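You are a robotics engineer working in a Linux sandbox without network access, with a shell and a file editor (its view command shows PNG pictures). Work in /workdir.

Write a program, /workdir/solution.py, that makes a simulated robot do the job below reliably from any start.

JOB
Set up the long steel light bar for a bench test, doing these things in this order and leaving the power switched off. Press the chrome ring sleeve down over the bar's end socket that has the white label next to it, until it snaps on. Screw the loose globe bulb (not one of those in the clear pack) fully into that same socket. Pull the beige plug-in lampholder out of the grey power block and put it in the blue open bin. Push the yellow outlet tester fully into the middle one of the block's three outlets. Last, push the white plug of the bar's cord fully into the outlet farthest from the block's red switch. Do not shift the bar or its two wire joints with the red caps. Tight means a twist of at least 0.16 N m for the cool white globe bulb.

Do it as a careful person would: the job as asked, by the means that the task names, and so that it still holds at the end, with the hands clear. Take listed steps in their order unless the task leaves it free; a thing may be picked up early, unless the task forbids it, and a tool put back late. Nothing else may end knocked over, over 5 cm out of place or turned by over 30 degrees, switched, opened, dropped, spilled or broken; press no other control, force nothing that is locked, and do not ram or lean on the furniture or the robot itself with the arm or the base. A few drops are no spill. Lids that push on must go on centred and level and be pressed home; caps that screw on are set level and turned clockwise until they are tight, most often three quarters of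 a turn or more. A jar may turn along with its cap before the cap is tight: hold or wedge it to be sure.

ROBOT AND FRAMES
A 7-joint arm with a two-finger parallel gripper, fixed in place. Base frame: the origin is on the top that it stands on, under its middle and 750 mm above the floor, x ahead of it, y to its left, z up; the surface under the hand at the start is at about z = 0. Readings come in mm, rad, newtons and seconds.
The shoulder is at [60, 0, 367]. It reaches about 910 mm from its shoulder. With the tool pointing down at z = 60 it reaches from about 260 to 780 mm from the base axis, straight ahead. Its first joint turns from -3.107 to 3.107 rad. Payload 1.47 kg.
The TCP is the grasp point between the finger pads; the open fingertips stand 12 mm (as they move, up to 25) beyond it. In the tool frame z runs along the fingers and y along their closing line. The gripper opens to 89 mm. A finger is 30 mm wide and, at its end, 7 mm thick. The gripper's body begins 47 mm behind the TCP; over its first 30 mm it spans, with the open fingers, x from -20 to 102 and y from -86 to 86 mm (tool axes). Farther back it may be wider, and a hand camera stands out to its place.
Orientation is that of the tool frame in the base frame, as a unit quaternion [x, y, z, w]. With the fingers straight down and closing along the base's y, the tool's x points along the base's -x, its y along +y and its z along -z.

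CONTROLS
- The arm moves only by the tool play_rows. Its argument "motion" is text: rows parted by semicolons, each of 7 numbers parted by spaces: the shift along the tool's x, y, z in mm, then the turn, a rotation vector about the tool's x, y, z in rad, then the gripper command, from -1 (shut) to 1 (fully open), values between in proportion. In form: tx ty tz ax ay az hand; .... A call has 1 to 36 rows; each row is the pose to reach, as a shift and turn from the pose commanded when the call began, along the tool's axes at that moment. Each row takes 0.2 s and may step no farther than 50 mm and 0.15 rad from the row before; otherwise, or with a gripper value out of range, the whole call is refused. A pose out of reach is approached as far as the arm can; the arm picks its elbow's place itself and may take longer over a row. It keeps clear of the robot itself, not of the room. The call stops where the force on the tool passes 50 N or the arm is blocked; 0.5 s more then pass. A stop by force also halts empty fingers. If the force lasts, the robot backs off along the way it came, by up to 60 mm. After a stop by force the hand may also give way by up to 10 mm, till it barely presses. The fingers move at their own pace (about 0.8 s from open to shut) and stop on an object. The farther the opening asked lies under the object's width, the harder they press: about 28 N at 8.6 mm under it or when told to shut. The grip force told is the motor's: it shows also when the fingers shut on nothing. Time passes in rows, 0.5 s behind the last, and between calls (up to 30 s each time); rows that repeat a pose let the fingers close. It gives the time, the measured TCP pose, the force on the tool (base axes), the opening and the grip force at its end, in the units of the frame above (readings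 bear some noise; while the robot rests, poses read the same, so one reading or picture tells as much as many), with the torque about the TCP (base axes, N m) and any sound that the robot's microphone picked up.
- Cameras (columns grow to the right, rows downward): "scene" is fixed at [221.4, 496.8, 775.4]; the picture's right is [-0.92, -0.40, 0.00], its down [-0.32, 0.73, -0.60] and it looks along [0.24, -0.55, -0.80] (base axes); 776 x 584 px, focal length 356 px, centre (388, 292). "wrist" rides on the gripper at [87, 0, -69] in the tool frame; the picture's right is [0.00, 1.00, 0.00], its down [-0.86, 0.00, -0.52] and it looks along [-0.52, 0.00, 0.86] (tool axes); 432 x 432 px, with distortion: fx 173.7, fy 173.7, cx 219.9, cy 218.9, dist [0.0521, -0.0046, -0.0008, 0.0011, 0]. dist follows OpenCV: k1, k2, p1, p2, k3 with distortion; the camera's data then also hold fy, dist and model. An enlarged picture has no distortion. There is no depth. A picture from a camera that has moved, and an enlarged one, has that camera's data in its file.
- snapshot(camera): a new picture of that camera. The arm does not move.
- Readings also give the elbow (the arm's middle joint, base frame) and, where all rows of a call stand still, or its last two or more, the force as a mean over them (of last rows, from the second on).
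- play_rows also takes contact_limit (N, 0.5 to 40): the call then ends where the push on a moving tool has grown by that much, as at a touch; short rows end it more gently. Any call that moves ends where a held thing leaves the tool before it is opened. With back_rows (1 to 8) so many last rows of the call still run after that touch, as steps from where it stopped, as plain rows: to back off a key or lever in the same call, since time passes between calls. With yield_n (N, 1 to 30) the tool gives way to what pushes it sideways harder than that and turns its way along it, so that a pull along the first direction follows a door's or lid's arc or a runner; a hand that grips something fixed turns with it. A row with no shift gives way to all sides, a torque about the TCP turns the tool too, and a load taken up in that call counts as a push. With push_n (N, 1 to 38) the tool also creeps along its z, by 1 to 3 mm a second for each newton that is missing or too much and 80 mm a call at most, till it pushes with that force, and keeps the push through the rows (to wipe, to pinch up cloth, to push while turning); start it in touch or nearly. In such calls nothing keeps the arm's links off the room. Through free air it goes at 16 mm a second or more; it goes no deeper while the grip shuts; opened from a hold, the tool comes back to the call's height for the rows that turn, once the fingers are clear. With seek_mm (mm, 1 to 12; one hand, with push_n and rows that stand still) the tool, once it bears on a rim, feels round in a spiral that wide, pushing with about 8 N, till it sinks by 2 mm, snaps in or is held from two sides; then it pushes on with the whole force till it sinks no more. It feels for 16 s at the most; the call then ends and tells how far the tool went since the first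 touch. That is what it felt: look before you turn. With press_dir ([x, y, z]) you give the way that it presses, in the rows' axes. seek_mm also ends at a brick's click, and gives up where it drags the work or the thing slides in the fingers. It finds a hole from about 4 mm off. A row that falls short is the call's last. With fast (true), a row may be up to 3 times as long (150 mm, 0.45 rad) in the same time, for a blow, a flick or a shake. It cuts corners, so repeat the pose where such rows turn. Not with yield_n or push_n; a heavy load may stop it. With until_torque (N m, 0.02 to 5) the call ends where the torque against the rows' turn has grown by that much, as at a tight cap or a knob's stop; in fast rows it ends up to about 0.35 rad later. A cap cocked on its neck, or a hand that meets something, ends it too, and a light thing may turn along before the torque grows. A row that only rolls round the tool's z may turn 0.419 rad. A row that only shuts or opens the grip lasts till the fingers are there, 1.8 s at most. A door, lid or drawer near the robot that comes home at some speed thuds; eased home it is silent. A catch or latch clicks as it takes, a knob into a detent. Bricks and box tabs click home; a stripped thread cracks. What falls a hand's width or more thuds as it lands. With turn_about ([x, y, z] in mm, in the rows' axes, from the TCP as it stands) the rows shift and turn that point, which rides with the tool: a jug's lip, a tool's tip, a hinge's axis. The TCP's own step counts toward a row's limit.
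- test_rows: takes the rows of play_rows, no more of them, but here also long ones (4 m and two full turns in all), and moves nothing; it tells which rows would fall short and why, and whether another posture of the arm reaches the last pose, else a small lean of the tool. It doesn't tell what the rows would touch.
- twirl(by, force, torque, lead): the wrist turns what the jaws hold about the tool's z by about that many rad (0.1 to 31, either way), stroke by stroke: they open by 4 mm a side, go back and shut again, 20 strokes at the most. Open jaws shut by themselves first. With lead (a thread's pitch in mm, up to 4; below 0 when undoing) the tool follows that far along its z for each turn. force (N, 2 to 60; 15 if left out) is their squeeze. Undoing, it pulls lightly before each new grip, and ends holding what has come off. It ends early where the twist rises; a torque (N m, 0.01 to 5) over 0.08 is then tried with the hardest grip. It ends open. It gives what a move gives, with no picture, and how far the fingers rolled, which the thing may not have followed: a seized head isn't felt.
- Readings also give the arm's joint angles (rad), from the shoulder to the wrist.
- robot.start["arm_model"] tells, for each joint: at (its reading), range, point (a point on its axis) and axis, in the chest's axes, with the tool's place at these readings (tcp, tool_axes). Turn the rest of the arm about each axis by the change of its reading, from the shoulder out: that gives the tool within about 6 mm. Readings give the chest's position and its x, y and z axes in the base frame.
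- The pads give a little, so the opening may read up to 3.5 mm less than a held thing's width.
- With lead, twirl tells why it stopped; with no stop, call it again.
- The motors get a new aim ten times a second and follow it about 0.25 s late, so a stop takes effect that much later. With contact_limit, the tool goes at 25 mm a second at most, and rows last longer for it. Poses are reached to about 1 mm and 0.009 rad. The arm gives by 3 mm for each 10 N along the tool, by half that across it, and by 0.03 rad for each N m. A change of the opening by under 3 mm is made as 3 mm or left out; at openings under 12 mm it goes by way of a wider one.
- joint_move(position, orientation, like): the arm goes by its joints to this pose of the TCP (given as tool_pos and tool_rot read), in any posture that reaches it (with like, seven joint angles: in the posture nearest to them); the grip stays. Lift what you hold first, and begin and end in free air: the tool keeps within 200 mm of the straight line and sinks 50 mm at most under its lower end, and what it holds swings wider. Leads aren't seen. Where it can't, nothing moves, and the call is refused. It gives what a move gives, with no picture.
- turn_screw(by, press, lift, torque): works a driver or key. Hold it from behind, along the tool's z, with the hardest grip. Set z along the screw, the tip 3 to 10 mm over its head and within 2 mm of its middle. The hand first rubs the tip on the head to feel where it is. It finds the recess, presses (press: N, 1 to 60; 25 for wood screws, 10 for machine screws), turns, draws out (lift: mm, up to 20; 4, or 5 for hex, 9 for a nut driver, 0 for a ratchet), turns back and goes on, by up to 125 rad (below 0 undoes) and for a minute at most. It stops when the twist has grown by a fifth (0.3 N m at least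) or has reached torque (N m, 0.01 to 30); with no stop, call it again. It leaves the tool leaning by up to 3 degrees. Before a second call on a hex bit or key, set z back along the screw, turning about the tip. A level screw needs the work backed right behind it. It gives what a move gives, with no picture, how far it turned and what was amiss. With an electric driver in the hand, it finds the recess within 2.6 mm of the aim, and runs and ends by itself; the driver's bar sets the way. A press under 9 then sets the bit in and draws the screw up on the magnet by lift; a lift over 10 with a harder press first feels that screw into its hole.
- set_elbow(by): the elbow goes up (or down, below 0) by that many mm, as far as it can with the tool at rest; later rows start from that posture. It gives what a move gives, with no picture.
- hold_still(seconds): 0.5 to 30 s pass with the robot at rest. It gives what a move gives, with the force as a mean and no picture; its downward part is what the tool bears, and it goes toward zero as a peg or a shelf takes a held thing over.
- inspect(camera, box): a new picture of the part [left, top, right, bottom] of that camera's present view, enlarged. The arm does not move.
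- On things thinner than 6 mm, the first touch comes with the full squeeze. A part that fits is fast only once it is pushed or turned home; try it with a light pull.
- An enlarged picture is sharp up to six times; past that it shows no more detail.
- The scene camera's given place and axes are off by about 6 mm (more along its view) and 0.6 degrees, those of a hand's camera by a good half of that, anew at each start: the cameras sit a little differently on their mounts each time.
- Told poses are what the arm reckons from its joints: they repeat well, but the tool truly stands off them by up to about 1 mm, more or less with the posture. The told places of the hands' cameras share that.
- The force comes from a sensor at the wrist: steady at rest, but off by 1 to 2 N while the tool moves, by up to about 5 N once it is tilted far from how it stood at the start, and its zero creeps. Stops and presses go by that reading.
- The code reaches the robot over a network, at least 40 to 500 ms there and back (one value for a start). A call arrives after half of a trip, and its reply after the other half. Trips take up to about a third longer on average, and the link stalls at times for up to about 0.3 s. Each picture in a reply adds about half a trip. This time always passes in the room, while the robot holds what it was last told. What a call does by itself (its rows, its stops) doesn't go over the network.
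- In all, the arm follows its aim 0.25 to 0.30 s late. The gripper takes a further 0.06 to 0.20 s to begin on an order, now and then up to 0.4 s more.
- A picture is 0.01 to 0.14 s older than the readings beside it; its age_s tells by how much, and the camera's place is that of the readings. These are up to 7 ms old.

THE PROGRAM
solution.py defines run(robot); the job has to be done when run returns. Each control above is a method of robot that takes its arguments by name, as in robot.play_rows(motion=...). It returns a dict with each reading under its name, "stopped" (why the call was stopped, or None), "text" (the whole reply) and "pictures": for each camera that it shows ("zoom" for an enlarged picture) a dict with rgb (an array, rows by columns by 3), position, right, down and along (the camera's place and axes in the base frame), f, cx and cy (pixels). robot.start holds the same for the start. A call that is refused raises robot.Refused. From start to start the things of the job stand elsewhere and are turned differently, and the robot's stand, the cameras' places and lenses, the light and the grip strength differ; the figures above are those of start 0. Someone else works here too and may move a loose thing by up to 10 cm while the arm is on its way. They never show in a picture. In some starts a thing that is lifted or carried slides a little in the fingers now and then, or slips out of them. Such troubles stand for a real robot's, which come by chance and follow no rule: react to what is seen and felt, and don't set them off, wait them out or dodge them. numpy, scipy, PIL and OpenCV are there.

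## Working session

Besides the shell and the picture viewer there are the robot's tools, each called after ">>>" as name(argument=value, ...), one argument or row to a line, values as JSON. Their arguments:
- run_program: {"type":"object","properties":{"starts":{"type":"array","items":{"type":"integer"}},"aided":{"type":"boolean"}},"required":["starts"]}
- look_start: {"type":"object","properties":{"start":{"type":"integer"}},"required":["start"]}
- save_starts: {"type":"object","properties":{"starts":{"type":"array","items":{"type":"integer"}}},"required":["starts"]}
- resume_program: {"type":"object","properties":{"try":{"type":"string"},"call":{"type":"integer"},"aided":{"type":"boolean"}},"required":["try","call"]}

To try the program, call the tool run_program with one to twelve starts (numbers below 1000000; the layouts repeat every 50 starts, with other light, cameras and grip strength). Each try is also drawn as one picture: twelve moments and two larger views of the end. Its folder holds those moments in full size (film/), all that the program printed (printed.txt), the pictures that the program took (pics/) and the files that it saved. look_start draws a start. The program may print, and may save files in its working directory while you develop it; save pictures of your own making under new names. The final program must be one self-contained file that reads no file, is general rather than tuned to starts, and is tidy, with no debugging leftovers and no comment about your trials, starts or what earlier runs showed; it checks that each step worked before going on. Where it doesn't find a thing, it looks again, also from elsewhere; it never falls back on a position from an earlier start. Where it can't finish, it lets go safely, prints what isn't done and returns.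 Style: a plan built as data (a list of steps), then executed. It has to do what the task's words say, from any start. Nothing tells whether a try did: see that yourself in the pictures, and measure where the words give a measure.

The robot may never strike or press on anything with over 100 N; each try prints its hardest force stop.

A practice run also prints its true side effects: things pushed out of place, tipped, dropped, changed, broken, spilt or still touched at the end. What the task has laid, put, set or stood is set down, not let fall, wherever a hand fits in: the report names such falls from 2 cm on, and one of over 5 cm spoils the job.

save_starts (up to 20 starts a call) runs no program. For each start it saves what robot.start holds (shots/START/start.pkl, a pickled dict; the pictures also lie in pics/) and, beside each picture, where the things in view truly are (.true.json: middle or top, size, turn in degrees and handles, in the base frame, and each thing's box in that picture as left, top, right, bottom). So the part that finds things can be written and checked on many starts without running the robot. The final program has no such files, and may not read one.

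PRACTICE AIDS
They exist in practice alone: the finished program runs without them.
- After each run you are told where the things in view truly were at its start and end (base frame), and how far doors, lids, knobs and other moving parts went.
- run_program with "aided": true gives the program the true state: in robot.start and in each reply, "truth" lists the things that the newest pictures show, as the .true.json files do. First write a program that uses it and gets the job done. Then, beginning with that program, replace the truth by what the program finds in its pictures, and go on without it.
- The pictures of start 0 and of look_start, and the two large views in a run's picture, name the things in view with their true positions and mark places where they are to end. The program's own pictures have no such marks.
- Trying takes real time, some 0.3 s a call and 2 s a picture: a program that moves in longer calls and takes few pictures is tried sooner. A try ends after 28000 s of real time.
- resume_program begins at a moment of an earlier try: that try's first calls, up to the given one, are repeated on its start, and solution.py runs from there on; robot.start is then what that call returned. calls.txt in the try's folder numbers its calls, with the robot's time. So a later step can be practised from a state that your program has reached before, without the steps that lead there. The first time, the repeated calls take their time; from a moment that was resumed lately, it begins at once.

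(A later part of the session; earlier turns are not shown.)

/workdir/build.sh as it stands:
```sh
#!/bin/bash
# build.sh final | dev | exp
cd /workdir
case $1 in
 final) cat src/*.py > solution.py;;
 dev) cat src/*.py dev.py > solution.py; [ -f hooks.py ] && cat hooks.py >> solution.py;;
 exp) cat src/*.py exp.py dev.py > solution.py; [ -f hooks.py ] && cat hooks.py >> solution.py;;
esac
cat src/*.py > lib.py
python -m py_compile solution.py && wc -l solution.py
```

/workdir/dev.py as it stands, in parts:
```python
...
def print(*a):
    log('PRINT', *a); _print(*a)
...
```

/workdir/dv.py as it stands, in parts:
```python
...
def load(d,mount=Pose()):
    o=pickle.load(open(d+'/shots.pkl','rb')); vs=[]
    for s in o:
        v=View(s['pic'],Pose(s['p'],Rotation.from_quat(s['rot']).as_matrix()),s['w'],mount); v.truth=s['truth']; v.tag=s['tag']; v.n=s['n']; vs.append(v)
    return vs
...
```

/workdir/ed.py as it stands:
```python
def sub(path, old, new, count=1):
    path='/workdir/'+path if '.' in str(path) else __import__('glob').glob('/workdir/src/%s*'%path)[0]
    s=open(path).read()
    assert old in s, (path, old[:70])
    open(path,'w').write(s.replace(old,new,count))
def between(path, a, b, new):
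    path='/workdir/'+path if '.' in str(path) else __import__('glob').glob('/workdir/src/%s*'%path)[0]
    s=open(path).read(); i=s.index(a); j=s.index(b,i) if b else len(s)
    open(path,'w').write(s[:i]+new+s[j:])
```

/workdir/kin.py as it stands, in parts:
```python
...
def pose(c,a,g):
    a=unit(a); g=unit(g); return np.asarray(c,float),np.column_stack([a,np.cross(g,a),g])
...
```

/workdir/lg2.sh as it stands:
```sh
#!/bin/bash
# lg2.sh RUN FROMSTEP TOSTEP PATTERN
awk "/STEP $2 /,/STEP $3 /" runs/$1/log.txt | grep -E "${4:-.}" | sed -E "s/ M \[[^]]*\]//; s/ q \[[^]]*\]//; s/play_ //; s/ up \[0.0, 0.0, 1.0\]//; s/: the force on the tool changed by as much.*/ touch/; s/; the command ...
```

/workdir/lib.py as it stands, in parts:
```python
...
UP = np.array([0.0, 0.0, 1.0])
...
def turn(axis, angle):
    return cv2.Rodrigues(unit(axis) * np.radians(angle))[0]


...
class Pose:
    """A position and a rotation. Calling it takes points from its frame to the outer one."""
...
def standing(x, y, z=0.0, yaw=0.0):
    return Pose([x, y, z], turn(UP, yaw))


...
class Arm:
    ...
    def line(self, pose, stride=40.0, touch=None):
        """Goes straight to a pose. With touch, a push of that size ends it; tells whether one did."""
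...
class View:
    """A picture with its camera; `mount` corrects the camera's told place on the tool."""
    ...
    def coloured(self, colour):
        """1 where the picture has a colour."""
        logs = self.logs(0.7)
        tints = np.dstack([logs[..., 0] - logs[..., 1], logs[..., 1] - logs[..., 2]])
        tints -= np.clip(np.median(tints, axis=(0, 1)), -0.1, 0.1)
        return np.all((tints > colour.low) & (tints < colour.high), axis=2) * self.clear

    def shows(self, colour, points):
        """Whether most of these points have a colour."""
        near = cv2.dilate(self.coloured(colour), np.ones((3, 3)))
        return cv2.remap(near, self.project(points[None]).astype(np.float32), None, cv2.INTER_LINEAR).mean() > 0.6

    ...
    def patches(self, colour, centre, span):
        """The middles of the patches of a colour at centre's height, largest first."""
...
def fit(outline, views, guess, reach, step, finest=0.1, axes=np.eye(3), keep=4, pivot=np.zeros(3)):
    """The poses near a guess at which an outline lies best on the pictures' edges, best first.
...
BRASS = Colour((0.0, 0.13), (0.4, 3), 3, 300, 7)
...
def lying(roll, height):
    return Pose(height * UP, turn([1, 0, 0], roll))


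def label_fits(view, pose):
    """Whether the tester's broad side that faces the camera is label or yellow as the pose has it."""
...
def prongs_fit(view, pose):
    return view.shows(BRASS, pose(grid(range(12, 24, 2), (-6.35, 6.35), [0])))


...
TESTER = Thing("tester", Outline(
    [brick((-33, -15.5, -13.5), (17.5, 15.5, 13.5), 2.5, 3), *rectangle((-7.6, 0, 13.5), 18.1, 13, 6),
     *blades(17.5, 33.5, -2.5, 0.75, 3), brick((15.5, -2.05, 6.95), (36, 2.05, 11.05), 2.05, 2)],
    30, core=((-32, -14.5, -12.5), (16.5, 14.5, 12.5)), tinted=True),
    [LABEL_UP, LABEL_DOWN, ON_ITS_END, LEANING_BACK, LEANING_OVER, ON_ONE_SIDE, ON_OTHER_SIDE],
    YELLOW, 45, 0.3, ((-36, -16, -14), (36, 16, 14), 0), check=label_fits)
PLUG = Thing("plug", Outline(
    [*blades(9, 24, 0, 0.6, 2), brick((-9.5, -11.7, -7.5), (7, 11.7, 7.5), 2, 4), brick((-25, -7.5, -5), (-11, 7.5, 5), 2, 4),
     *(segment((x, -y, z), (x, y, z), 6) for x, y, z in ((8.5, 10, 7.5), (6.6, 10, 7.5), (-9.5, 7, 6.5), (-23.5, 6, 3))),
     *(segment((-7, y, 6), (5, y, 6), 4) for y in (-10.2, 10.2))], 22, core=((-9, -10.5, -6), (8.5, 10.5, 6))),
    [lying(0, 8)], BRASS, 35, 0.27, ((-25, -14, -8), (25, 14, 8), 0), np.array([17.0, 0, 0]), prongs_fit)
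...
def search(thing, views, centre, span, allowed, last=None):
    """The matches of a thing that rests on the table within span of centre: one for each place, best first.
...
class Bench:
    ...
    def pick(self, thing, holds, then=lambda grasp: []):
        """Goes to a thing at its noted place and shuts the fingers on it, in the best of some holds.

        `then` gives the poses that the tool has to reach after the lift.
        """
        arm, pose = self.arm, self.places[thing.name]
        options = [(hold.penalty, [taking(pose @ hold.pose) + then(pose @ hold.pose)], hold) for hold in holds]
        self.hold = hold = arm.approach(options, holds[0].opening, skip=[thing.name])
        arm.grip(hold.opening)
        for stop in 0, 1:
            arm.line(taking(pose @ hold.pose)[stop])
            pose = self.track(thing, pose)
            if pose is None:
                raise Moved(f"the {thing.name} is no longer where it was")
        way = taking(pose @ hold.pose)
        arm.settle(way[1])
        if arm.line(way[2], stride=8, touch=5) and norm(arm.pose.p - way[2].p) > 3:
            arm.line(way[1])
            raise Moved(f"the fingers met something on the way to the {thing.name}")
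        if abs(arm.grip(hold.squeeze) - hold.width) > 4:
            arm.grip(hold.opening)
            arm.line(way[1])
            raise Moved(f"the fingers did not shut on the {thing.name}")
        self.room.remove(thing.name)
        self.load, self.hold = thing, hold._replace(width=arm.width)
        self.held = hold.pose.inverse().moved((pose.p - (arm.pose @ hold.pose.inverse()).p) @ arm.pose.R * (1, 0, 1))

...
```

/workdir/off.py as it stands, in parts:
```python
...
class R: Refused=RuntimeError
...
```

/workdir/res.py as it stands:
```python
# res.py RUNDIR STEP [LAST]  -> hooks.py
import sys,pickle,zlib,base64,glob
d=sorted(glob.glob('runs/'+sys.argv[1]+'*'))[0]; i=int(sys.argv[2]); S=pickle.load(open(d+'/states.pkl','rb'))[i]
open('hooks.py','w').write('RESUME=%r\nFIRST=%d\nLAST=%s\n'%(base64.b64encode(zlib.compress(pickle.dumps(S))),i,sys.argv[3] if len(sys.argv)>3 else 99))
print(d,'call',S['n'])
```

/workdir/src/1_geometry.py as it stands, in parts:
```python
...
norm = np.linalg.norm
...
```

```bash
cd /workdir && W=170 ./lg2.sh 068_start7 8 9 | head -50; grep -n " pic " runs/068_start7/log.txt | sed -n '32,44p'
```

```text
STEP 8 bring the plug across the bar after call 325
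#326 cross_bar>fetch>find>look_at>grip t489 [ 237.6 -295.8 188.4] F [-0.5 0.8 -0.5] w 59.6 
#327 joint cross_bar>fetch>find>look_at>go>approach>travel t490 [ 356.4 -167.5 189.7] F [ 0. 0.4 -0.4] w 59.6 
#328 joint cross_bar>fetch>find>look_at>go>approach>travel t492 [396.8 -0.3 192.1] F [0. 0.2 0. ] w 59.6 
#329 joint cross_bar>fetch>find>look_at>go>approach>travel t494 [351.7 162.7 193.1] F [ 0. 0.2 -0.5] w 59.6 
#330 joint cross_bar>fetch>find>look_at>go>approach>travel t495 [231.1 282.3 194.5] F [-0.1 0.6 -0.2] w 59.6 
#331 joint cross_bar>fetch>find>look_at>go>approach>travel t497 [ 71.4 326. 196.5] F [-0.1 0.1 -0.6] w 59.6 
#332 pic 47 cross_bar>fetch>find>zoom
 CAPS black [1, 1] white [0, 0]
 SEE PLUG 0.39 [ 70.6 270.2 8. ] yaw -1 TRUE [([71, 270, 8], -91, 92)]
#333 joint cross_bar>fetch>find>examine>look_at>go>approach>travel t499 [ 72.1 275.7 94.6] F [-0.1 0.2 -0.3] w 59.6 
#334 pic 48 cross_bar>fetch>find>examine>zoom
 CAPS black [1, 1] white [0, 0]
 SEE PLUG 0.47 [ 70.8 270.3 8. ] yaw -2 TRUE [([71, 270, 8], -91, 92)]
#335 joint cross_bar>fetch>pick>approach>travel t501 [ 72.8 282.7 161.8] F [-0.1 -0.1 -0.6] w 59.6 
#336 joint cross_bar>fetch>pick>approach>travel t503 [ 72. 283.6 137.9] F [-0.1 0.3 -0.4] w 59.6 
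#337 cross_bar>fetch>pick>grip t505 [ 70.6 285.2 138. ] F [-0.1 0.4 -0.6] w 30.4 
#338 pic 49 cross_bar>fetch>pick>track>zoom
 CAPS black [1, 1] white [0, 0]
 SEE PLUG 0.46 [ 71.2 270.3 8. ] yaw -0 TRUE [([71, 270, 8], -91, 92)]
#339 cross_bar>fetch>pick>line t507 [ 70.8 284.9 78.2] F [ 0.3 0.2 -0.4] w 30.4 
#340 pic 50 cross_bar>fetch>pick>track>zoom
 CAPS black [1, 1] white [0, 0]
 SEE PLUG 0.50 [ 70.3 270.6 8. ] yaw -2 TRUE [([71, 270, 8], -91, 92)]
#341 cross_bar>fetch>pick>settle>line t508 [ 70.9 284.5 77.9] F [ 0.1 -0.4 -0.6] w 30.4 
#342 cross_bar>fetch>pick>line t510 [ 70. 274.5 33.8] F [0.3 0.3 2.2] w 30.4 ["stopped in row 7 touch
#343 cross_bar>fetch>pick>line t512 [ 71.2 284.3 77.7] F [ 0. 0.8 -0.8] w 30.4 
PRINT Looking again: the fingers met something on the way to the plug.
#344 cross_bar>fetch>find>examine>look_at>grip t513 [ 71.2 284.5 77.6] F [ 0.1 0.5 -0.7] w 59.6 
#345 joint cross_bar>fetch>find>examine>look_at>go>approach>travel t515 [ 72. 281.1 134.4] F [ 0.3 0.4 -0.6] w 59.6 
#346 joint cross_bar>fetch>find>examine>look_at>go>approach>travel t517 [ 71.3 276.4 93.9] F [-0.3 0.5 -0.3] w 59.6 
#347 pic 51 cross_bar>fetch>find>examine>zoom
 CAPS black [1, 1] white [0, 0]
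 SEE PLUG 0.47 [ 70.7 270.5 8. ] yaw -2 TRUE [([71, 270, 8], -90, 92)]
#348 joint cross_bar>fetch>pick>approach>travel t519 [ 71.6 283.4 161.1] F [ 0.2 0.1 -0.7] w 59.6 
#349 joint cross_bar>fetch>pick>approach>travel t521 [ 71.7 285. 138. ] F [-0.1 0.6 -0.6] w 59.6 
#350 cross_bar>fetch>pick>grip t522 [ 71.6 284.8 137.8] F [ 0. 0.4 -0.6] w 30.4 
#351 pic 52 cross_bar>fetch>pick>track>zoom
 CAPS black [1, 1] white [0, 0]
 SEE PLUG 0.46 [ 71.1 270.3 8. ] yaw -0 TRUE [([71, 270, 8], -90, 92)]
#352 cross_bar>fetch>pick>line t524 [ 71.6 284.7 77.6] F [-0.1 0.3 -0.4] w 30.4 
#353 pic 53 cross_bar>fetch>pick>track>zoom
 CAPS black [1, 1] white [0, 0]
 SEE PLUG 0.48 [ 70.3 270.2 8. ] yaw -0 TRUE [([71, 270, 8], -90, 92)]
#354 cross_bar>fetch>pick>settle>line t525 [ 70.5 284.4 77.7] F [-0.3 0.1 -0.8] w 30.4 
#355 cross_bar>fetch>pick>line t528 [ 70.2 273.7 33.9] F [0. 0.1 2.5] w 30.4 ["stopped in row 7 touch
#356 cross_bar>fetch>pick>line t529 [ 70.1 284.4 77.9] F [ 0.1 0.1 -0.8] w 30.4 
PRINT Looking again: the fingers met something on the way to the plug.
#357 cross_bar>fetch>find>examine>look_at>grip t531 [ 70.1 284.2 77.6] F [ 0.2 0.3 -1. ] w 59.6 
#358 joint cross_bar>fetch>find>examine>look_at>go>approach>travel t532 [ 70.5 281.2 135.4] F [-0.3 0.5 -0.1] w 59.6 
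216:#168 pic 31 bin_lampholder>pull_lampholder>pick>track>zoom
219:#170 pic 32 bin_lampholder>pull_lampholder>pick>track>zoom
231:#181 pic 33 bin_lampholder>track>zoom
243:#191 pic 34 plug_in>make_ready>find>examine>zoom
248:#194 pic 35 plug_in>make_ready>pick>track>zoom
251:#196 pic 36 plug_in>make_ready>pick>track>zoom
264:#208 pic 37 plug_in>make_ready>find>examine>zoom
273:#215 pic 38 plug_in>make_ready>pick>track>zoom
276:#217 pic 39 plug_in>make_ready>pick>track>zoom
293:#233 pic 40 plug_in>make_ready>find>examine>zoom
301:#239 pic 41 plug_in>make_ready>pick>track>zoom
304:#241 pic 42 plug_in>make_ready>pick>track>zoom
323:#259 pic 43 plug_in>make_ready>find>examine>zoom
```

```bash
cd /workdir && python - <<'E'
from ed import *
sub(5,"if arm.line(way[2], stride=8, touch=5) and norm(arm.pose.p - way[2].p) > 3:","if arm.line(way[2], stride=8, touch=5) and norm(arm.pose.p - way[2].p) > (7 if thing is PLUG else 3):")
E
python res.py 068_start7 8 && ./build.sh dev
```

```text
runs/068_start7 call 325
1911 solution.py
```

>>> resume_program(
  try="068_start7",
  call=325,
  aided=true,
)

```text
start 7: the program ran to its end; ended at 794 s after 239 calls; force stops 0; side effects: extension cord is still touched; picture: runs/069_start7/film.png
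truly, at the start (base frame, mm): fourth lampholder middle [279.0, 153.0, 17.0], turned to 0.0 degrees (shut -2.0, open 2.0); plug-in lampholder middle [240.0, -345.0, 53.0], turned -90.0 degrees; parts bin top [463.0, -437.0, 4.0], turned 163.0 degrees; outlet tester middle [328.0, -141.0, 14.0], turned -107.0 degrees; middle bench outlet middle [240.0, -295.0, 31.0], turned -90.0 degrees; extension cord plug middle [71.0, 270.0, 8.0], turned -91.0 degrees; left bench outlet middle [240.0, -245.0, 31.0], turned -90.0 degrees; battery cap middle [324.0, -227.0, 10.0], turned 99.0 degrees; voltage pen middle [335.0, -300.0, 9.0], turned 99.0 degrees; test button middle [250.0, -384.0, 42.0], slid to -0.0 (shut 0.0, open 3.0); reset button middle [230.0, -384.0, 42.0], slid to -0.0 (shut 0.0, open 3.0); parts dish middle [590.0, -255.0, 21.0], turned -90.0 degrees; parts bin middle [463.0, -437.0, 38.0], turned 163.0 degrees; cool white globe bulb middle [440.0, 0.0, 50.0], turned -90.0 degrees; power block switch middle [240.0, -442.0, 44.0], turned to -12.0 degrees (shut -12.0, open 12.0); cross screwdriver middle [345.0, -525.0, 15.0], turned -84.0 degrees
truly, at the end (base frame, mm): plug-in lampholder middle [465.0, -439.0, 33.0], turned -47.0 degrees; parts bin top [463.0, -437.0, 4.0], turned 163.0 degrees; outlet tester middle [236.0, -295.0, 59.0], turned -90.0 degrees; middle bench outlet middle [240.0, -295.0, 31.0], turned -90.0 degrees; extension cord plug middle [395.0, 248.0, 10.0], turned 9.0 degrees; left bench outlet middle [240.0, -245.0, 31.0], turned -90.0 degrees; cross screwdriver middle [345.0, -525.0, 15.0], turned -84.0 degrees; dimmer knob middle [240.0, -513.0, 47.0], turned to 135.0 degrees (shut -135.0, open 135.0); parts bin middle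 [463.0, -437.0, 38.0], turned 163.0 degrees; power block switch middle [240.0, -442.0, 44.0], turned to -12.0 degrees (shut -12.0, open 12.0); test button middle [250.0, -384.0, 42.0], slid to -0.0 (shut 0.0, open 3.0); reset button middle [230.0, -384.0, 42.0], slid to -0.0 (shut 0.0, open 3.0); voltage pen button middle [338.0, -314.0, 20.0], slid to -0.0 (shut 0.0, open 2.0); insulating tape middle [250.0, -622.0, 10.0], turned -90.0 degrees; pliers middle [183.0, -549.0, 8.0], turned 88.0 degrees; voltage pen middle [335.0, -300.0, 9.0], turned 99.0 degrees
truly, parts that move: fourth lampholder turns from -2 (shut) to 2 (open) degrees: 0 at the start, -0.2 to 0 on the way, -0.2 at the end; test button slides from 0 (shut) to 3 (open) mm: -0 at the start, -0 to -0 on the way, -0 at the end; reset button slides from 0 (shut) to 3 (open) mm: -0 at the start, -0 to -0 on the way, -0 at the end; power block switch turns from -12 (shut) to 12 (open) degrees: -12 at the start, -12 to -12 on the way, -12 at the end; dimmer knob turns from -135 (shut) to 135 (open) degrees: 135 at the start, 135 to 135 on the way, 135 at the end; third lampholder turns from -2 (shut) to 2 (open) degrees: 0 at the start, 0 to 0 on the way, -0 at the end; desk lamp shade turns from 0 (shut) to 30 (open) degrees: -0 at the start, -0 to -0 on the way, -0 at the end; second lampholder turns from -2 (shut) to 2 (open) degrees: -0 at the start, -0 to -0 on the way, -0 at the end
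While trying to draw the cord halfway: the plug is not to be found.
While trying to draw the cord halfway: the plug is not to be found.
While trying to draw the cord halfway: the plug is not to be found.
While trying to draw the cord halfway: the plug is not to be found.
While trying to draw the cord halfway: the plug is not to be found.
Not done: draw the cord halfway; pay out more cord; push the plug into the outlet farthest from the switch; take the hand away
```

```bash
cd /workdir && W=170 ./lg2.sh 069_start7 8 11 | grep -v "travel t" | sed -n '10,100p'
```

```text
#338 pic 2 cross_bar>fetch>pick>track>zoom
 CAPS black [1, 1]
 SEE PLUG 0.47 [ 71. 270.5 8. ] yaw -0 TRUE [([71, 270, 8], -91, 92)]
#339 cross_bar>fetch>pick>line t506 [ 70.4 285.1 77.9] F [-0.1 0.4 -0.3] w 30.4 
#340 pic 3 cross_bar>fetch>pick>track>zoom
 CAPS black [1, 1]
 SEE PLUG 0.53 [ 70.6 270.4 8. ] yaw -2 TRUE [([71, 270, 8], -91, 92)]
#341 cross_bar>fetch>pick>settle>line t507 [ 70.6 284.6 78. ] F [ 0.1 0.4 -0.4] w 30.4 
#342 cross_bar>fetch>pick>line t510 [ 70.1 273.5 34.1] F [0. 0. 0.5] w 30.4 ["stopped in row 7 touch
#343 cross_bar>fetch>pick>grip t511 [ 70.5 273.9 33.9] F [ 0.4 0.5 -0.1] w 23.9 
#344 cross_bar>lift>line t512 [ 70.8 274. 57.9] F [ 0.3 0.2 -0.8] w 23.9 
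#345 cross_bar>tow>line t514 [118.1 260.2 59. ] F [-0.5 0.6 -0.7] w 23.9 
#346 cross_bar>tow>line t516 [191. 236.8 58.4] F [-0.5 0.6 -0.7] w 23.9 
#347 cross_bar>tow>line t518 [280. 236.8 56.9] F [ 0. 0.3 -0.9] w 23.9 
#348 cross_bar>tow>line t520 [359.8 246.9 57.4] F [-0.7 0.7 -0.5] w 23.9 
#349 cross_bar>tow>line t522 [435.3 248.2 57.3] F [-0.2 0.6 -0.6] w 23.9 
#350 cross_bar>set_down>line t523 [436. 249.5 53.1] F [-0.5 0.2 -0.7] w 23.9 
#351 cross_bar>set_down>touch_down>line t526 [436.5 249.6 37.1] F [-0.6 -0.1 0. ] w 23.9 ["stopped in row 11 touch
#352 cross_bar>set_down>let_go>grip t528 [436.2 248.5 37.1] F [-0.1 0.7 -0.5] w 30.9 
#353 cross_bar>set_down>let_go>line t529 [435.1 247.8 87. ] F [-0.1 0.3 -0.9] w 30.9 
#354 cross_bar>set_down>let_go>line t530 [434.9 247.4 147.3] F [-0.6 0.4 -0.7] w 30.9 
STEP 9 pay out slack cord after call 354
#355 pay_out>loop_end>look_at>grip t532 [436.2 247.4 147.5] F [-0.3 0.3 -0.7] w 59.6 
#359 pic 4 pay_out>loop_end>zoom
 CAPS black [0, 0] vanit [0, 1]
 SEE CORD 0.74 [106.3 361.2 0. ] yaw 107 
#363 pic 5 pay_out>zoom
 CAPS black [0, 0]
 SEE CORD 0.30 [-43.5 151.3 0. ] yaw -59 
 SEE CORD 0.11 [115.3 197.8 0. ] yaw 63 
 SEE CORD 0.56 [ 90.5 219.7 0. ] yaw 36 
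 SEE CORD 0.70 [ 75.1 242.9 0. ] yaw 30 
 SEE CORD 0.71 [ 63.5 266.5 0. ] yaw 23 
 SEE CORD 0.53 [ 55.7 290.7 0. ] yaw 15 
 SEE CORD 0.49 [ 56. 316. 0.] yaw -4 
#367 pay_out>carry_cord>grip t549 [ 55.7 290.8 105.1] F [-0.3 0.7 -0.7] w 35.7 
#368 pay_out>carry_cord>line t550 [ 55.8 291.1 39.8] F [-0.2 0.3 -0.4] w 35.7 
#369 pay_out>carry_cord>line t553 [ 55.9 291.1 24.8] F [-0.2 0.5 -0.1] w 35.7 ["stopped in row 10 touch
#370 pay_out>carry_cord>nudge t554 [ 55.9 291. 24.7] F [-0.3 0.4 -0.2] w 35.7 
#371 pay_out>carry_cord>grip t555 [ 56.1 290.9 25.5] F [-0.3 0.1 -0.3] w 4.8 
#372 pay_out>carry_cord>line t556 [ 56.1 290. 44.9] F [-0.4 0.2 -0.5] w 4.8 
#373 pay_out>carry_cord>line t558 [ 61.8 354.3 57.2] F [-0.2 0.2 -1. ] w 4.8 
#374 pay_out>carry_cord>line t560 [ 73.2 418.9 57.1] F [-0.4 0.6 -0.9] w 4.8 
#375 pay_out>carry_cord>line t561 [ 73.7 419.1 33.2] F [-0.4 0. -0.3] w 4.8 
#376 pay_out>carry_cord>grip t562 [ 73.6 418.9 33.2] F [-0.3 0.3 -0.2] w 35.7 
#377 pay_out>carry_cord>line t564 [ 73.9 417.6 133. ] F [-0.2 0.6 -0.7] w 35.7 
#378 pay_out>loop_end>look_at>grip t565 [ 74. 418.1 132.8] F [-0.1 0.5 -0.6] w 59.6 
#380 pic 6 pay_out>loop_end>zoom
 CAPS black [0, 0] vanit [0, 1]
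 SEE CORD 0.45 [ 97.5 426.7 0. ] yaw 111 
#384 pic 7 pay_out>zoom
 CAPS black [0, 0]
 SEE CORD 0.34 [-51.5 150.2 0. ] yaw -58 
 SEE CORD 0.23 [106.5 196.6 0. ] yaw 3 
 SEE CORD 0.55 [104.1 221.5 0. ] yaw 13 
 SEE CORD 0.82 [ 98.1 246. 0. ] yaw 16 
 SEE CORD 0.86 [ 90.8 270.2 0. ] yaw 17 
 SEE CORD 0.85 [ 83.2 294.4 0. ] yaw 18 
 SEE CORD 0.51 [ 75. 318.5 0. ] yaw 19 
#388 pay_out>carry_cord>grip t580 [ 90.8 271.3 105.7] F [-0.1 0.2 -0.5] w 35.7 
#389 pay_out>carry_cord>line t582 [ 90.2 271.2 40.7] F [-0.6 0.5 -0.6] w 35.7 
#390 pay_out>carry_cord>line t585 [ 90.1 272.2 25.5] F [0. 0.1 0. ] w 35.7 ["stopped in row 10 touch
#391 pay_out>carry_cord>nudge t585 [ 90.2 272.1 25.5] F [-0.1 0.3 -0.3] w 35.7 
#392 pay_out>carry_cord>grip t587 [ 90.3 272.1 26.3] F [-0.3 0.2 -0.4] w 4.8 
#393 pay_out>carry_cord>line t588 [ 90.3 271.6 46.3] F [ 0. 0.1 -0.8] w 4.8 
#394 pay_out>carry_cord>line t590 [ 63.8 342. 56.8] F [ 0.2 0.4 -0.2] w 4.8 
#395 pay_out>carry_cord>line t592 [ 88.3 420.4 57.1] F [-0.1 0.2 -0.6] w 4.8 
#396 pay_out>carry_cord>line t593 [ 88.4 421. 32.9] F [-0.5 0.4 -0.6] w 4.8 
#397 pay_out>carry_cord>grip t594 [ 88.6 420.1 32.8] F [-0.4 0.6 -0.7] w 35.7 
#398 pay_out>carry_cord>line t596 [ 89.4 418.7 132.6] F [-0.3 0.3 -1. ] w 35.7 
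#399 pay_out>loop_end>look_at>grip t597 [ 89.4 419. 132.6] F [-0.4 0.4 -0.8] w 59.6 
#401 pic 8 pay_out>loop_end>zoom
 CAPS black [0, 0] vanit [0, 1]
 SEE CORD 0.51 [ 90.7 477.4 0. ] yaw 161 
STEP 10 draw the cord halfway after call 401
#404 pic 9 draw_cord>fetch>find>examine>zoom
 CAPS vanit [0, 1]
 SEE PLUG none
#406 pic 10 draw_cord>fetch>find>zoom
 CAPS vanit [0, 1]
 SEE PLUG 0.39 [395.1 249.6 8. ] yaw 100 TRUE [([395, 248, 10], 9, 90)]
#408 pic 11 draw_cord>fetch>find>examine>zoom
 CAPS vanit [0, 1]
 SEE PLUG none
#410 pic 12 draw_cord>fetch>find>zoom
 CAPS vanit [0, 1]
 SEE PLUG 0.43 [395.2 250.1 8. ] yaw 99 TRUE [([395, 248, 10], 9, 90)]
#412 pic 13 draw_cord>fetch>find>examine>zoom
 CAPS vanit [0, 1]
 SEE PLUG none
#415 pic 14 draw_cord>fetch>find>zoom
```

```bash
cd /workdir && python sp.py 069_start7 9,10,11,13 4 400
```

```text
(no output)
```

View /workdir/v/s.png

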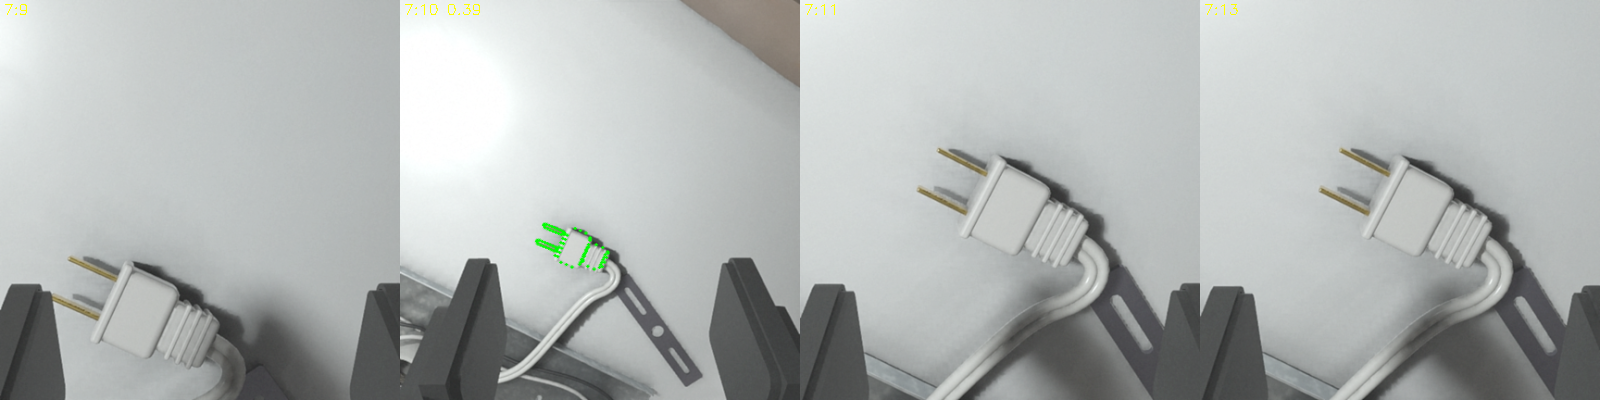

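```bash
cd /workdir && cat > t20.py <<'E'
import pickle,sys,numpy as np,cv2
from lib import *
np.set_printoptions(precision=2,suppress=True,linewidth=200)
o=pickle.load(open('runs/069_start7/shots.pkl','rb'))
ims=[]
for i in (9,11,13):
    s=o[i]; v=View(s['pic'],Pose(s['p'],Rotation.from_quat(s['rot']).as_matrix()),s['w'],Pose(*s['mount']))
    c=np.array([395,249,8.])
    print(v.rgb.shape,[p for p in v.patches(BRASS,c,55)])
    for seed in v.patches(BRASS,c,55):
        r=PLUG.rests[0]; g=Pose(seed-r.R@PLUG.spot,r.R); 
        for m in fit(PLUG.outline,[v],g,(12,12,0,0,0,180),3,.25,pivot=PLUG.spot): print('  ',m.score,m.pose.p,m.pose.yaw,prongs_fit(v,m.pose))
    m=fit(PLUG.outline,[v],standing(395,249,8,100),(4,4,4,30,0,6),2,.25,axes=turn(UP,100))[0]; print('6dof',m.score,m.pose.p,m.pose.R[2])
    ims.append((v.coloured(BRASS)*255).astype(np.uint8))
cv2.imwrite('v/s.png',cv2.resize(np.hstack(ims),(1200,400)))
E
python t20.py
```

```text
(432, 432, 3) [array([391.57, 264.54,   8.  ])]
   0.4365076888916852 [395.72 249.01   8.  ] 97.66326053366305 False
   0.3090960426408287 [391.   281.53   8.  ] -81.06050624294033 False
   0.30396662220522286 [386.11 263.65   8.  ] 98.15157683633139 False
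   0.20703485717844483 [387.5  246.41   8.  ] 110.84780070570756 False
6dof 0.523660814362795 [395.   249.    10.25] [0.   0.27 0.96]
(432, 432, 3) [array([391.41, 264.62,   8.  ])]
   0.44035804225775416 [395.74 248.89   8.  ] 97.66326053366305 False
   0.44035804225775416 [395.74 248.89   8.  ] 97.66326053366305 False
   0.30034274583781434 [393.75 248.24   8.  ] 103.03473986301452 False
   0.20422484329166005 [390.12 281.85   8.  ] -78.61892472959875 False
6dof 0.4870965804287875 [394.75 248.96   9.25] [-0.    0.24  0.97]
(432, 432, 3) [array([391.49, 264.66,   8.  ])]
   0.4446145531141579 [395.82 248.93   8.  ] 97.66326053366305 False
   0.4446145531141579 [395.82 248.93   8.  ] 97.66326053366305 False
   0.2153007768558162 [390.2 281.7   8. ] -78.61892472959875 False
   0.20877159237154025 [392.27 247.69   8.  ] 107.42958658702935 False
6dof 0.4889587842554869 [396.19 249.46  13.  ] [-0.    0.37  0.93]
```

```bash
cd /workdir && python - <<'E'
from ed import *
sub(3,'''        """Whether most of these points have a colour."""
        near = cv2.dilate(self.coloured(colour), np.ones((3, 3)))
''','''        """Whether most of these points have a colour within 2 mm of them."""
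        size = 2 * int(2 * self.focal[0] / norm(self.camera.p - points[0])) + 3
        near = cv2.dilate(self.coloured(colour), np.ones((size, size)))
''')
E
./build.sh dev; python t20.py | head -12; W=170 ./lg2.sh 068_start2 7 8 | grep -E "SEE|PRINT|pic" | sed -n '1,40p'
```

```text
1912 solution.py
(432, 432, 3) [array([391.57, 264.54,   8.  ])]
   0.4365076888916852 [395.72 249.01   8.  ] 97.66326053366305 True
   0.3090960426408287 [391.   281.53   8.  ] -81.06050624294033 True
   0.30396662220522286 [386.11 263.65   8.  ] 98.15157683633139 False
   0.20703485717844483 [387.5  246.41   8.  ] 110.84780070570756 False
6dof 0.523660814362795 [395.   249.    10.25] [0.   0.27 0.96]
(432, 432, 3) [array([391.41, 264.62,   8.  ])]
   0.44035804225775416 [395.74 248.89   8.  ] 97.66326053366305 True
   0.44035804225775416 [395.74 248.89   8.  ] 97.66326053366305 True
   0.30034274583781434 [393.75 248.24   8.  ] 103.03473986301452 True
   0.20422484329166005 [390.12 281.85   8.  ] -78.61892472959875 True
6dof 0.4870965804287875 [394.75 248.96   9.25] [-0.    0.24  0.97]
#193 pic 29 plug_in>make_ready>find>examine>zoom
 SEE TESTER 0.73 [329. 309.5 13.5] yaw 163 TRUE [([329, 309, 14], -107, 90)]
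#194 joint plug_in>make_ready>pick>approach>travel t286 [364.1 354.6 126.9] F [-1.2 0. -0.1] w 51.9 
#195 joint plug_in>make_ready>pick>approach>travel t288 [381.2 378.3 133.1] F [-1.5 0.5 -0.8] w 51.9 
#196 joint plug_in>make_ready>pick>approach>travel t289 [355.9 364.4 127.4] F [-1. 0.5 -1. ] w 51.9 
#197 joint plug_in>make_ready>pick>approach>travel t290 [284.4 323.2 115.3] F [-1.3 0.7 -1.7] w 51.9 
#198 plug_in>make_ready>pick>grip t292 [284.4 323.3 115.3] F [-1. 0.8 -1.6] w 51.9 
#199 pic 30 plug_in>make_ready>pick>track>zoom
 SEE TESTER 0.74 [329.5 309.3 13.5] yaw 163 TRUE [([329, 309, 14], -107, 90)]
#200 plug_in>make_ready>pick>line t293 [285. 323.3 55.9] F [-1.2 0.9 -1.9] w 51.9 
#201 pic 31 plug_in>make_ready>pick>track>zoom
 SEE TESTER 0.74 [329.4 309.5 13.5] yaw 164 TRUE [([329, 309, 14], -107, 90)]
#202 plug_in>make_ready>pick>settle>line t294 [284.9 322.9 56.1] F [-1.2 1. -1.9] w 51.9 
#203 plug_in>make_ready>pick>line t297 [325.1 311. 28.5] F [-1.2 0.9 -1.4] w 51.9 
#204 plug_in>make_ready>pick>grip t298 [324.9 311. 28.6] F [-1.4 1.1 -1.5] w 32.0 
#219 pic 32 plug_in>make_ready>find>examine>zoom
 SEE TESTER 0.44 [350.2 424.9 36. ] yaw 152 up [1, 0, 0] TRUE [([349, 426, 36], 60, 180)]
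#220 joint plug_in>make_ready>pick>approach>travel t327 [339.3 407.2 183.8] F [-0.3 0. 0. ] w 52.6 
#221 joint plug_in>make_ready>pick>approach>travel t330 [273.9 426.4 128.8] F [-0.3 0.6 -0.8] w 52.6 
#222 joint plug_in>make_ready>pick>approach>travel t332 [294.1 455.5 170.8] F [-0.7 0.6 -1.9] w 52.6 
#223 joint plug_in>make_ready>pick>approach>travel t333 [294.4 455.7 120.6] F [-0.6 0.6 -1.8] w 52.6 
#224 plug_in>make_ready>pick>grip t334 [294.4 455.4 120.9] F [-1. 0.8 -1.8] w 52.6 
#225 pic 33 plug_in>make_ready>pick>track>zoom
 SEE TESTER 0.47 [351.4 424.9 36. ] yaw 151 up [1, 0, 0] TRUE [([349, 426, 36], 60, 180)]
PRINT Looking again: the tester is no longer where it was.
#230 pic 34 plug_in>make_ready>find>examine>zoom
 SEE TESTER 0.46 [350.3 425.7 36. ] yaw 151 up [1, 0, 0] TRUE [([349, 426, 36], 60, 180)]
#231 joint plug_in>make_ready>pick>approach>travel t346 [340.1 408.1 185.5] F [-0.9 0.2 0.4] w 52.6 
#232 joint plug_in>make_ready>pick>approach>travel t348 [284.4 428.8 140.5] F [-0.7 0.3 -0.3] w 52.6 
#233 joint plug_in>make_ready>pick>approach>travel t350 [278.3 429.6 130.4] F [-0.8 0.6 -1.2] w 52.6 
#234 joint plug_in>make_ready>pick>approach>travel t352 [294.6 456.7 171. ] F [-1. 1. -2.] w 52.6 
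#235 joint plug_in>make_ready>pick>approach>travel t353 [294.5 457.1 121.2] F [-0.6 0.2 -2.2] w 52.6 
#236 plug_in>make_ready>pick>grip t354 [294.5 456.6 121.3] F [-1.1 0.8 -1.9] w 52.6 
#237 pic 35 plug_in>make_ready>pick>track>zoom
 SEE TESTER 0.48 [351.7 424.8 36. ] yaw 150 up [1, 0, 0] TRUE [([349, 426, 36], 60, 180)]
PRINT Looking again: the tester is no longer where it was.
#243 pic 36 plug_in>make_ready>find>examine>zoom
 SEE TESTER 0.46 [350.1 425.5 36. ] yaw 151 up [1, 0, 0] TRUE [([349, 426, 36], 60, 180)]
#244 joint plug_in>make_ready>pick>approach>travel t367 [340.4 408.2 184.9] F [-0.4 0.3 0.5] w 52.6 
#245 joint plug_in>make_ready>pick>approach>travel t369 [274.6 427.4 128.8] F [-0.5 0.5 -0.4] w 52.6 
```

```bash
cd /workdir && python sp.py 068_start2 32,33,34,35 4 400; cp v/s.png v/a.png; python sp.py 068_start2 32,33,34,35 4 400 raw; python -c "
import cv2,numpy as np
cv2.imwrite('v/s.png',np.vstack([cv2.imread('v/a.png'),cv2.imread('v/s.png')]))"; W=170 ./lg2.sh 068_start2 7 8 | sed -n '19,34p'
```

```text
#202 plug_in>make_ready>pick>settle>line t294 [284.9 322.9 56.1] F [-1.2 1. -1.9] w 51.9 
#203 plug_in>make_ready>pick>line t297 [325.1 311. 28.5] F [-1.2 0.9 -1.4] w 51.9 
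#204 plug_in>make_ready>pick>grip t298 [324.9 311. 28.6] F [-1.4 1.1 -1.5] w 32.0 
#205 plug_in>make_ready>lift>line t300 [324.9 310.3 98.7] F [-0.9 0.8 -1.9] w 32.0 
#206 joint plug_in>make_ready>lay>lay>carry>approach>travel t302 [327.1 330.8 100.9] F [-1.5 0.2 -1.3] w 32.0 
#207 joint plug_in>make_ready>lay>lay>carry>approach>travel t304 [329.3 351.7 103.4] F [-1. 0.7 -0.4] w 32.0 
#208 joint plug_in>make_ready>lay>lay>carry>approach>travel t305 [331.7 371.9 105.4] F [-0.6 0.3 -0.3] w 32.0 
#209 joint plug_in>make_ready>lay>lay>carry>approach>travel t306 [334. 392.1 107.1] F [ 0. 0.4 -0.1] w 32.0 
#210 joint plug_in>make_ready>lay>lay>carry>approach>travel t308 [334.4 412.4 109.3] F [-0.5 -0.1 -0.7] w 32.0 
#211 joint plug_in>make_ready>lay>lay>carry>approach>travel t309 [337.3 433.2 110.6] F [-1. 0.6 -1.7] w 32.0 
#212 plug_in>make_ready>lay>lay>set_down>line t312 [337.2 432.8 61.1] F [-0.8 0.6 -1.2] w 32.0 
#213 plug_in>make_ready>lay>lay>set_down>touch_down>line t315 [337.1 432.7 40. ] F [-0.8 0.4 -0.8] w 32.0 ["stopped in row 13 touch
#214 plug_in>make_ready>lay>lay>set_down>let_go>grip t317 [337.1 432.6 40. ] F [-0.7 0.3 -1.1] w 52.6 
#215 plug_in>make_ready>lay>lay>set_down>let_go>line t318 [313.4 445.4 82.6] F [-0.5 0.4 -1.1] w 52.6 
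#216 plug_in>make_ready>lay>lay>set_down>let_go>line t319 [313.3 445.6 142.1] F [-1.1 0.4 -1.6] w 52.6 
#217 joint plug_in>make_ready>find>examine>look_at>go>approach>travel t321 [292.2 436.2 164.1] F [-0.8 0.6 -0.4] w 52.6 
```

View /workdir/v/s.png

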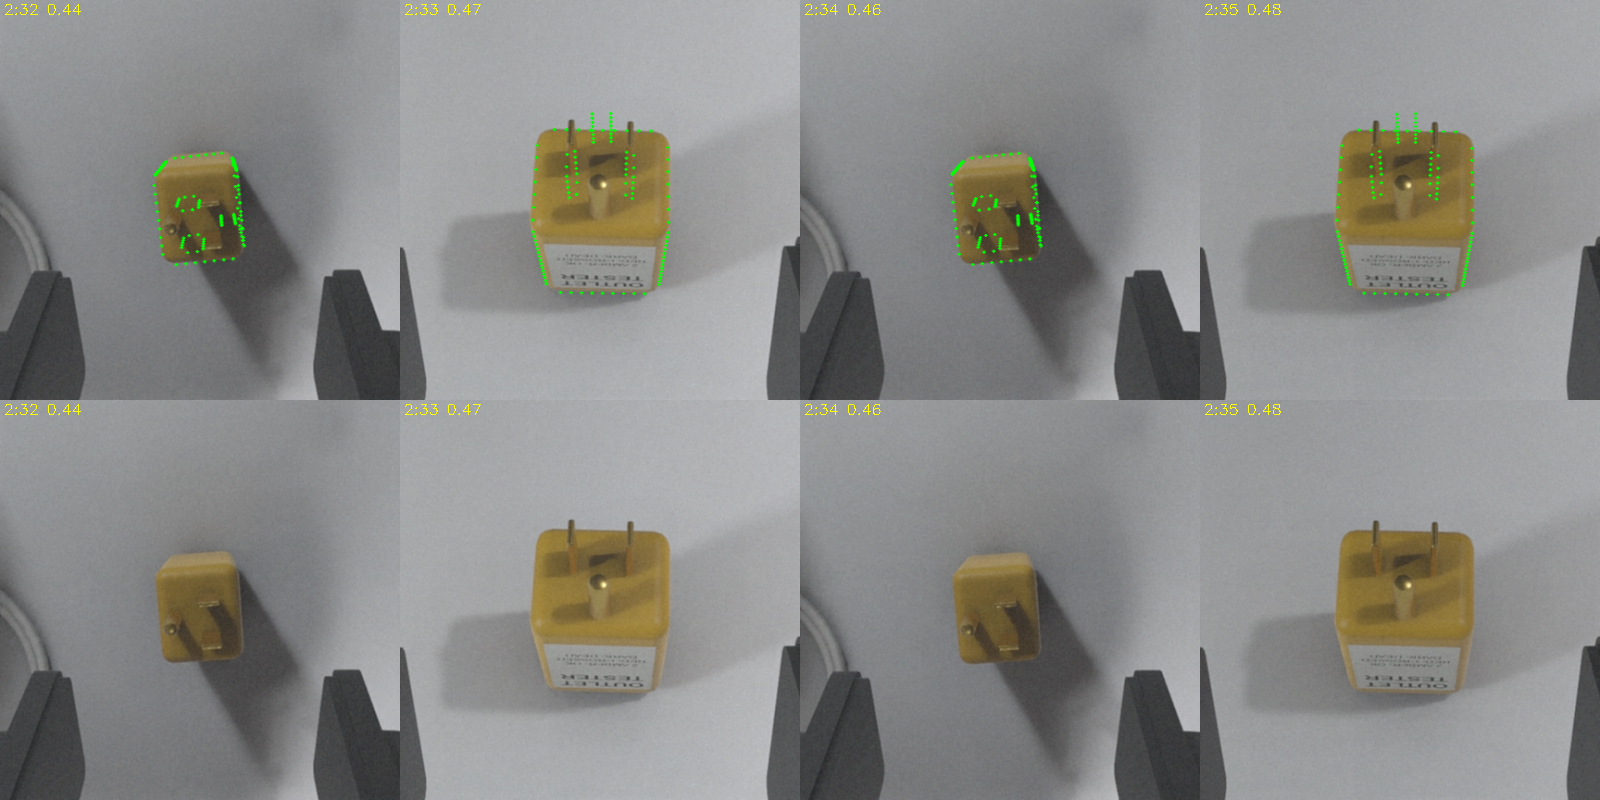

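```bash
cd /workdir && cat > t21.py <<'E'
import pickle,sys,numpy as np,cv2
from lib import *
np.set_printoptions(precision=2,suppress=True,linewidth=200)
o=pickle.load(open('runs/068_start2/shots.pkl','rb'))
for i in (32,34,36):
    s=o[i]; v=View(s['pic'],Pose(s['p'],Rotation.from_quat(s['rot']).as_matrix()),s['w'],Pose(*s['mount']))
    n,p,R,sc=s['fits'][0]; P=Pose(p,R); T=P@lying(180,0)
    for g in P,T:
        m=fit(TESTER.outline,[v],g,(6,6,0,0,0,10),3.75,.3,keep=1)[0]; print(i,m.score,m.pose.p,m.pose.R[:,2],label_fits(v,m.pose))
    print([(m.score,m.pose.p,m.pose.R[:,2]) for m in search(TESTER,[v],p,20,lambda p:True,T)])
E
python t21.py
```

```text
32 0.4405612676744584 [350.17 424.93  36.  ] [ 0.88 -0.47  0.  ] True
32 0.4745814255521203 [350.64 425.17  36.  ] [-0.88  0.47 -0.  ] True
[(np.float64(0.4402368323414231), array([350.17, 424.92,  36.  ]), array([ 0.88, -0.47,  0.  ]))]
34 0.45628108903891573 [350.27 425.69  36.  ] [ 0.88 -0.48  0.  ] True
34 0.49558500374552256 [350.5  425.45  36.  ] [-0.88  0.47 -0.  ] True
[(np.float64(0.4561433400559433), array([350.27, 425.68,  36.  ]), array([ 0.88, -0.48,  0.  ]))]
36 0.45841958449173886 [350.14 425.45  36.  ] [ 0.88 -0.48  0.  ] True
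36 0.4919181057567575 [350.61 425.45  36.  ] [-0.88  0.47 -0.  ] True
[(np.float64(0.45875813515689756), array([350.15, 425.46,  36.  ]), array([ 0.88, -0.48,  0.  ]))]
```

```bash
cd /workdir && for d in runs/0[3-6]*; do [ -f $d/log.txt ] && grep -B3 -A14 "slipped out" $d/log.txt | grep -E "slipped|TRUE|held thing|left the|thud" | sed -E "s/ M \[[^]]*\]//; s/ q \[[^]]*\]//; s/play_ //; s/F \[[^]]*\]//" | cut -c1-190 | head -6 | sed "s#^#$(basename $d) #"; done | head -70
```

```text
051_start0    SEE TESTER 0.61 [428.8 -14.5  13.2] yaw -90 up [0.01, -0.0, -1.0] TRUE [([429.0, -14.0, 14.0], -180.0, 90)]
051_start0 #350 plug_tester>lift>line t516 [428.2  -3.1  99.1]  w 0.0 ['stopped in row 4: the held thing left the tool; the commanded pose is now the measured one']
051_start0 PRINT While trying to push the tester into the middle outlet: the tester slipped out of the fingers.
051_start0    SEE TESTER 0.73 [423.2 -23.1  13.5] yaw -79 up [0.0, 0.0, -1.0] TRUE [([423.0, -22.0, 14.0], -169.0, 90)]
058_start3 #224 joint plug_in>make_ready>lay>carry>approach>travel t357 [418.1  55.5 114.7]  w 0.0 ['stopped: the held thing left the tool; the commanded pose is now the measured one']
058_start3 PRINT While trying to push the tester into the middle outlet: the tester slipped out of the fingers.
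058_start3    SEE TESTER 0.41 [418.4  54.6  36. ] yaw 95 up [1.0, 0.0, 0.0] TRUE [([418.0, 58.0, 35.0], -174.0, 165)]
058_start3    SEE TESTER 0.46 [417.   55.4  36. ] yaw 96 up [1.0, 0.0, 0.0] TRUE [([418.0, 58.0, 35.0], -174.0, 165)]
058_start5 #435 recover>lay>set_down>line t625 [420.2  80.7  94.4]  w 0.0 ['stopped in row 1: the held thing left the tool; the commanded pose is now the measured one']
058_start5 PRINT While clearing up: the tester slipped out of the fingers.
058_start5    SEE TESTER 0.74 [404.3  46.1  13.5] yaw -94 up [0.0, 0.0, -1.0] TRUE [([404.0, 48.0, 14.0], 177.0, 90)]
058_start8 #327 plug_in>make_ready>lift>line t484 [419.7 128.8  96.5]  w 0.0 ['stopped in row 4: the held thing left the tool; the commanded pose is now the measured one']
058_start8 PRINT While trying to push the tester into the middle outlet: the tester slipped out of the fingers.
058_start8    SEE TESTER 0.69 [420.8 104.6  13.5] yaw -90 up [0.0, 0.0, -1.0] TRUE [([420.0, 106.0, 14.0], -180.0, 90)]
058_start8 #351 joint plug_in>carry>approach>travel t520 [413.2  13.4 166.4]  w 0.0 ['heard: thud', 'stopped: the held thing left the tool; the commanded pose is now the measured one']
058_start8 PRINT While trying to push the tester into the middle outlet: the tester slipped out of the fingers.
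066_start3 #197 joint plug_in>make_ready>lay>lay>carry>approach>travel t317 [382.9  -8.1 283.5]  w 0.0 ['heard: thud', 'stopped: the held thing left the tool; the commanded pose is now the measured one
066_start3 PRINT While trying to push the tester into the middle outlet: the tester slipped out of the fingers.
066_start3    SEE TESTER 0.37 [444.5 -14.7  35. ] yaw -13 up [0.97, 0.0, 0.26] TRUE [([455.0, -23.0, 14.0], -116.0, 90)]
066_start3    SEE TESTER 0.72 [456.1 -23.7  13.5] yaw -26 up [0.0, 0.0, -1.0] TRUE [([455.0, -23.0, 14.0], -116.0, 90)]
066_start33 #189 plug_in>make_ready>lift>line t329 [418.9  58.2  98.8]  w 0.0 ['stopped in row 4: the held thing left the tool; the commanded pose is now the measured one']
066_start33 PRINT While trying to push the tester into the middle outlet: the tester slipped out of the fingers.
066_start33    SEE TESTER 0.69 [416.1  52.6  13.5] yaw 93 up [0.0, 0.0, 1.0] TRUE [([416.0, 52.0, 14.0], -177.0, 90)]
066_start33 PRINT While clearing up: the tester slipped out of the fingers.
066_start33    SEE TESTER 0.60 [441.9  94.7  13.5] yaw -94 up [0.0, 0.0, -1.0] TRUE [([442.0, 96.0, 14.0], 176.0, 90)]
066_start33    SEE TESTER 0.61 [442.   93.6  13.5] yaw -94 up [0.0, 0.0, -1.0] TRUE [([442.0, 96.0, 14.0], 176.0, 90)]
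068_start13 #165 joint plug_in>make_ready>lay>lay>carry>approach>travel t280 [366.8 -59.6 106.3]  w 0.0 ['stopped: the held thing left the tool; the commanded pose is now the measured one']
068_start13 PRINT While trying to push the tester into the middle outlet: the tester slipped out of the fingers.
068_start13    SEE TESTER 0.70 [352.4 -72.2  13.5] yaw -179 up [0.0, 0.0, 1.0] TRUE [([352.0, -72.0, 14.0], -89.0, 90)]
068_start13    SEE TESTER 0.80 [352.4 -72.   13.5] yaw -179 up [0.0, 0.0, 1.0] TRUE [([352.0, -72.0, 14.0], -89.0, 90)]
068_start13    SEE TESTER 0.83 [352.7 -72.1  13.5] yaw -179 up [0.0, 0.0, 1.0] TRUE [([352.0, -72.0, 14.0], -89.0, 90)]
```

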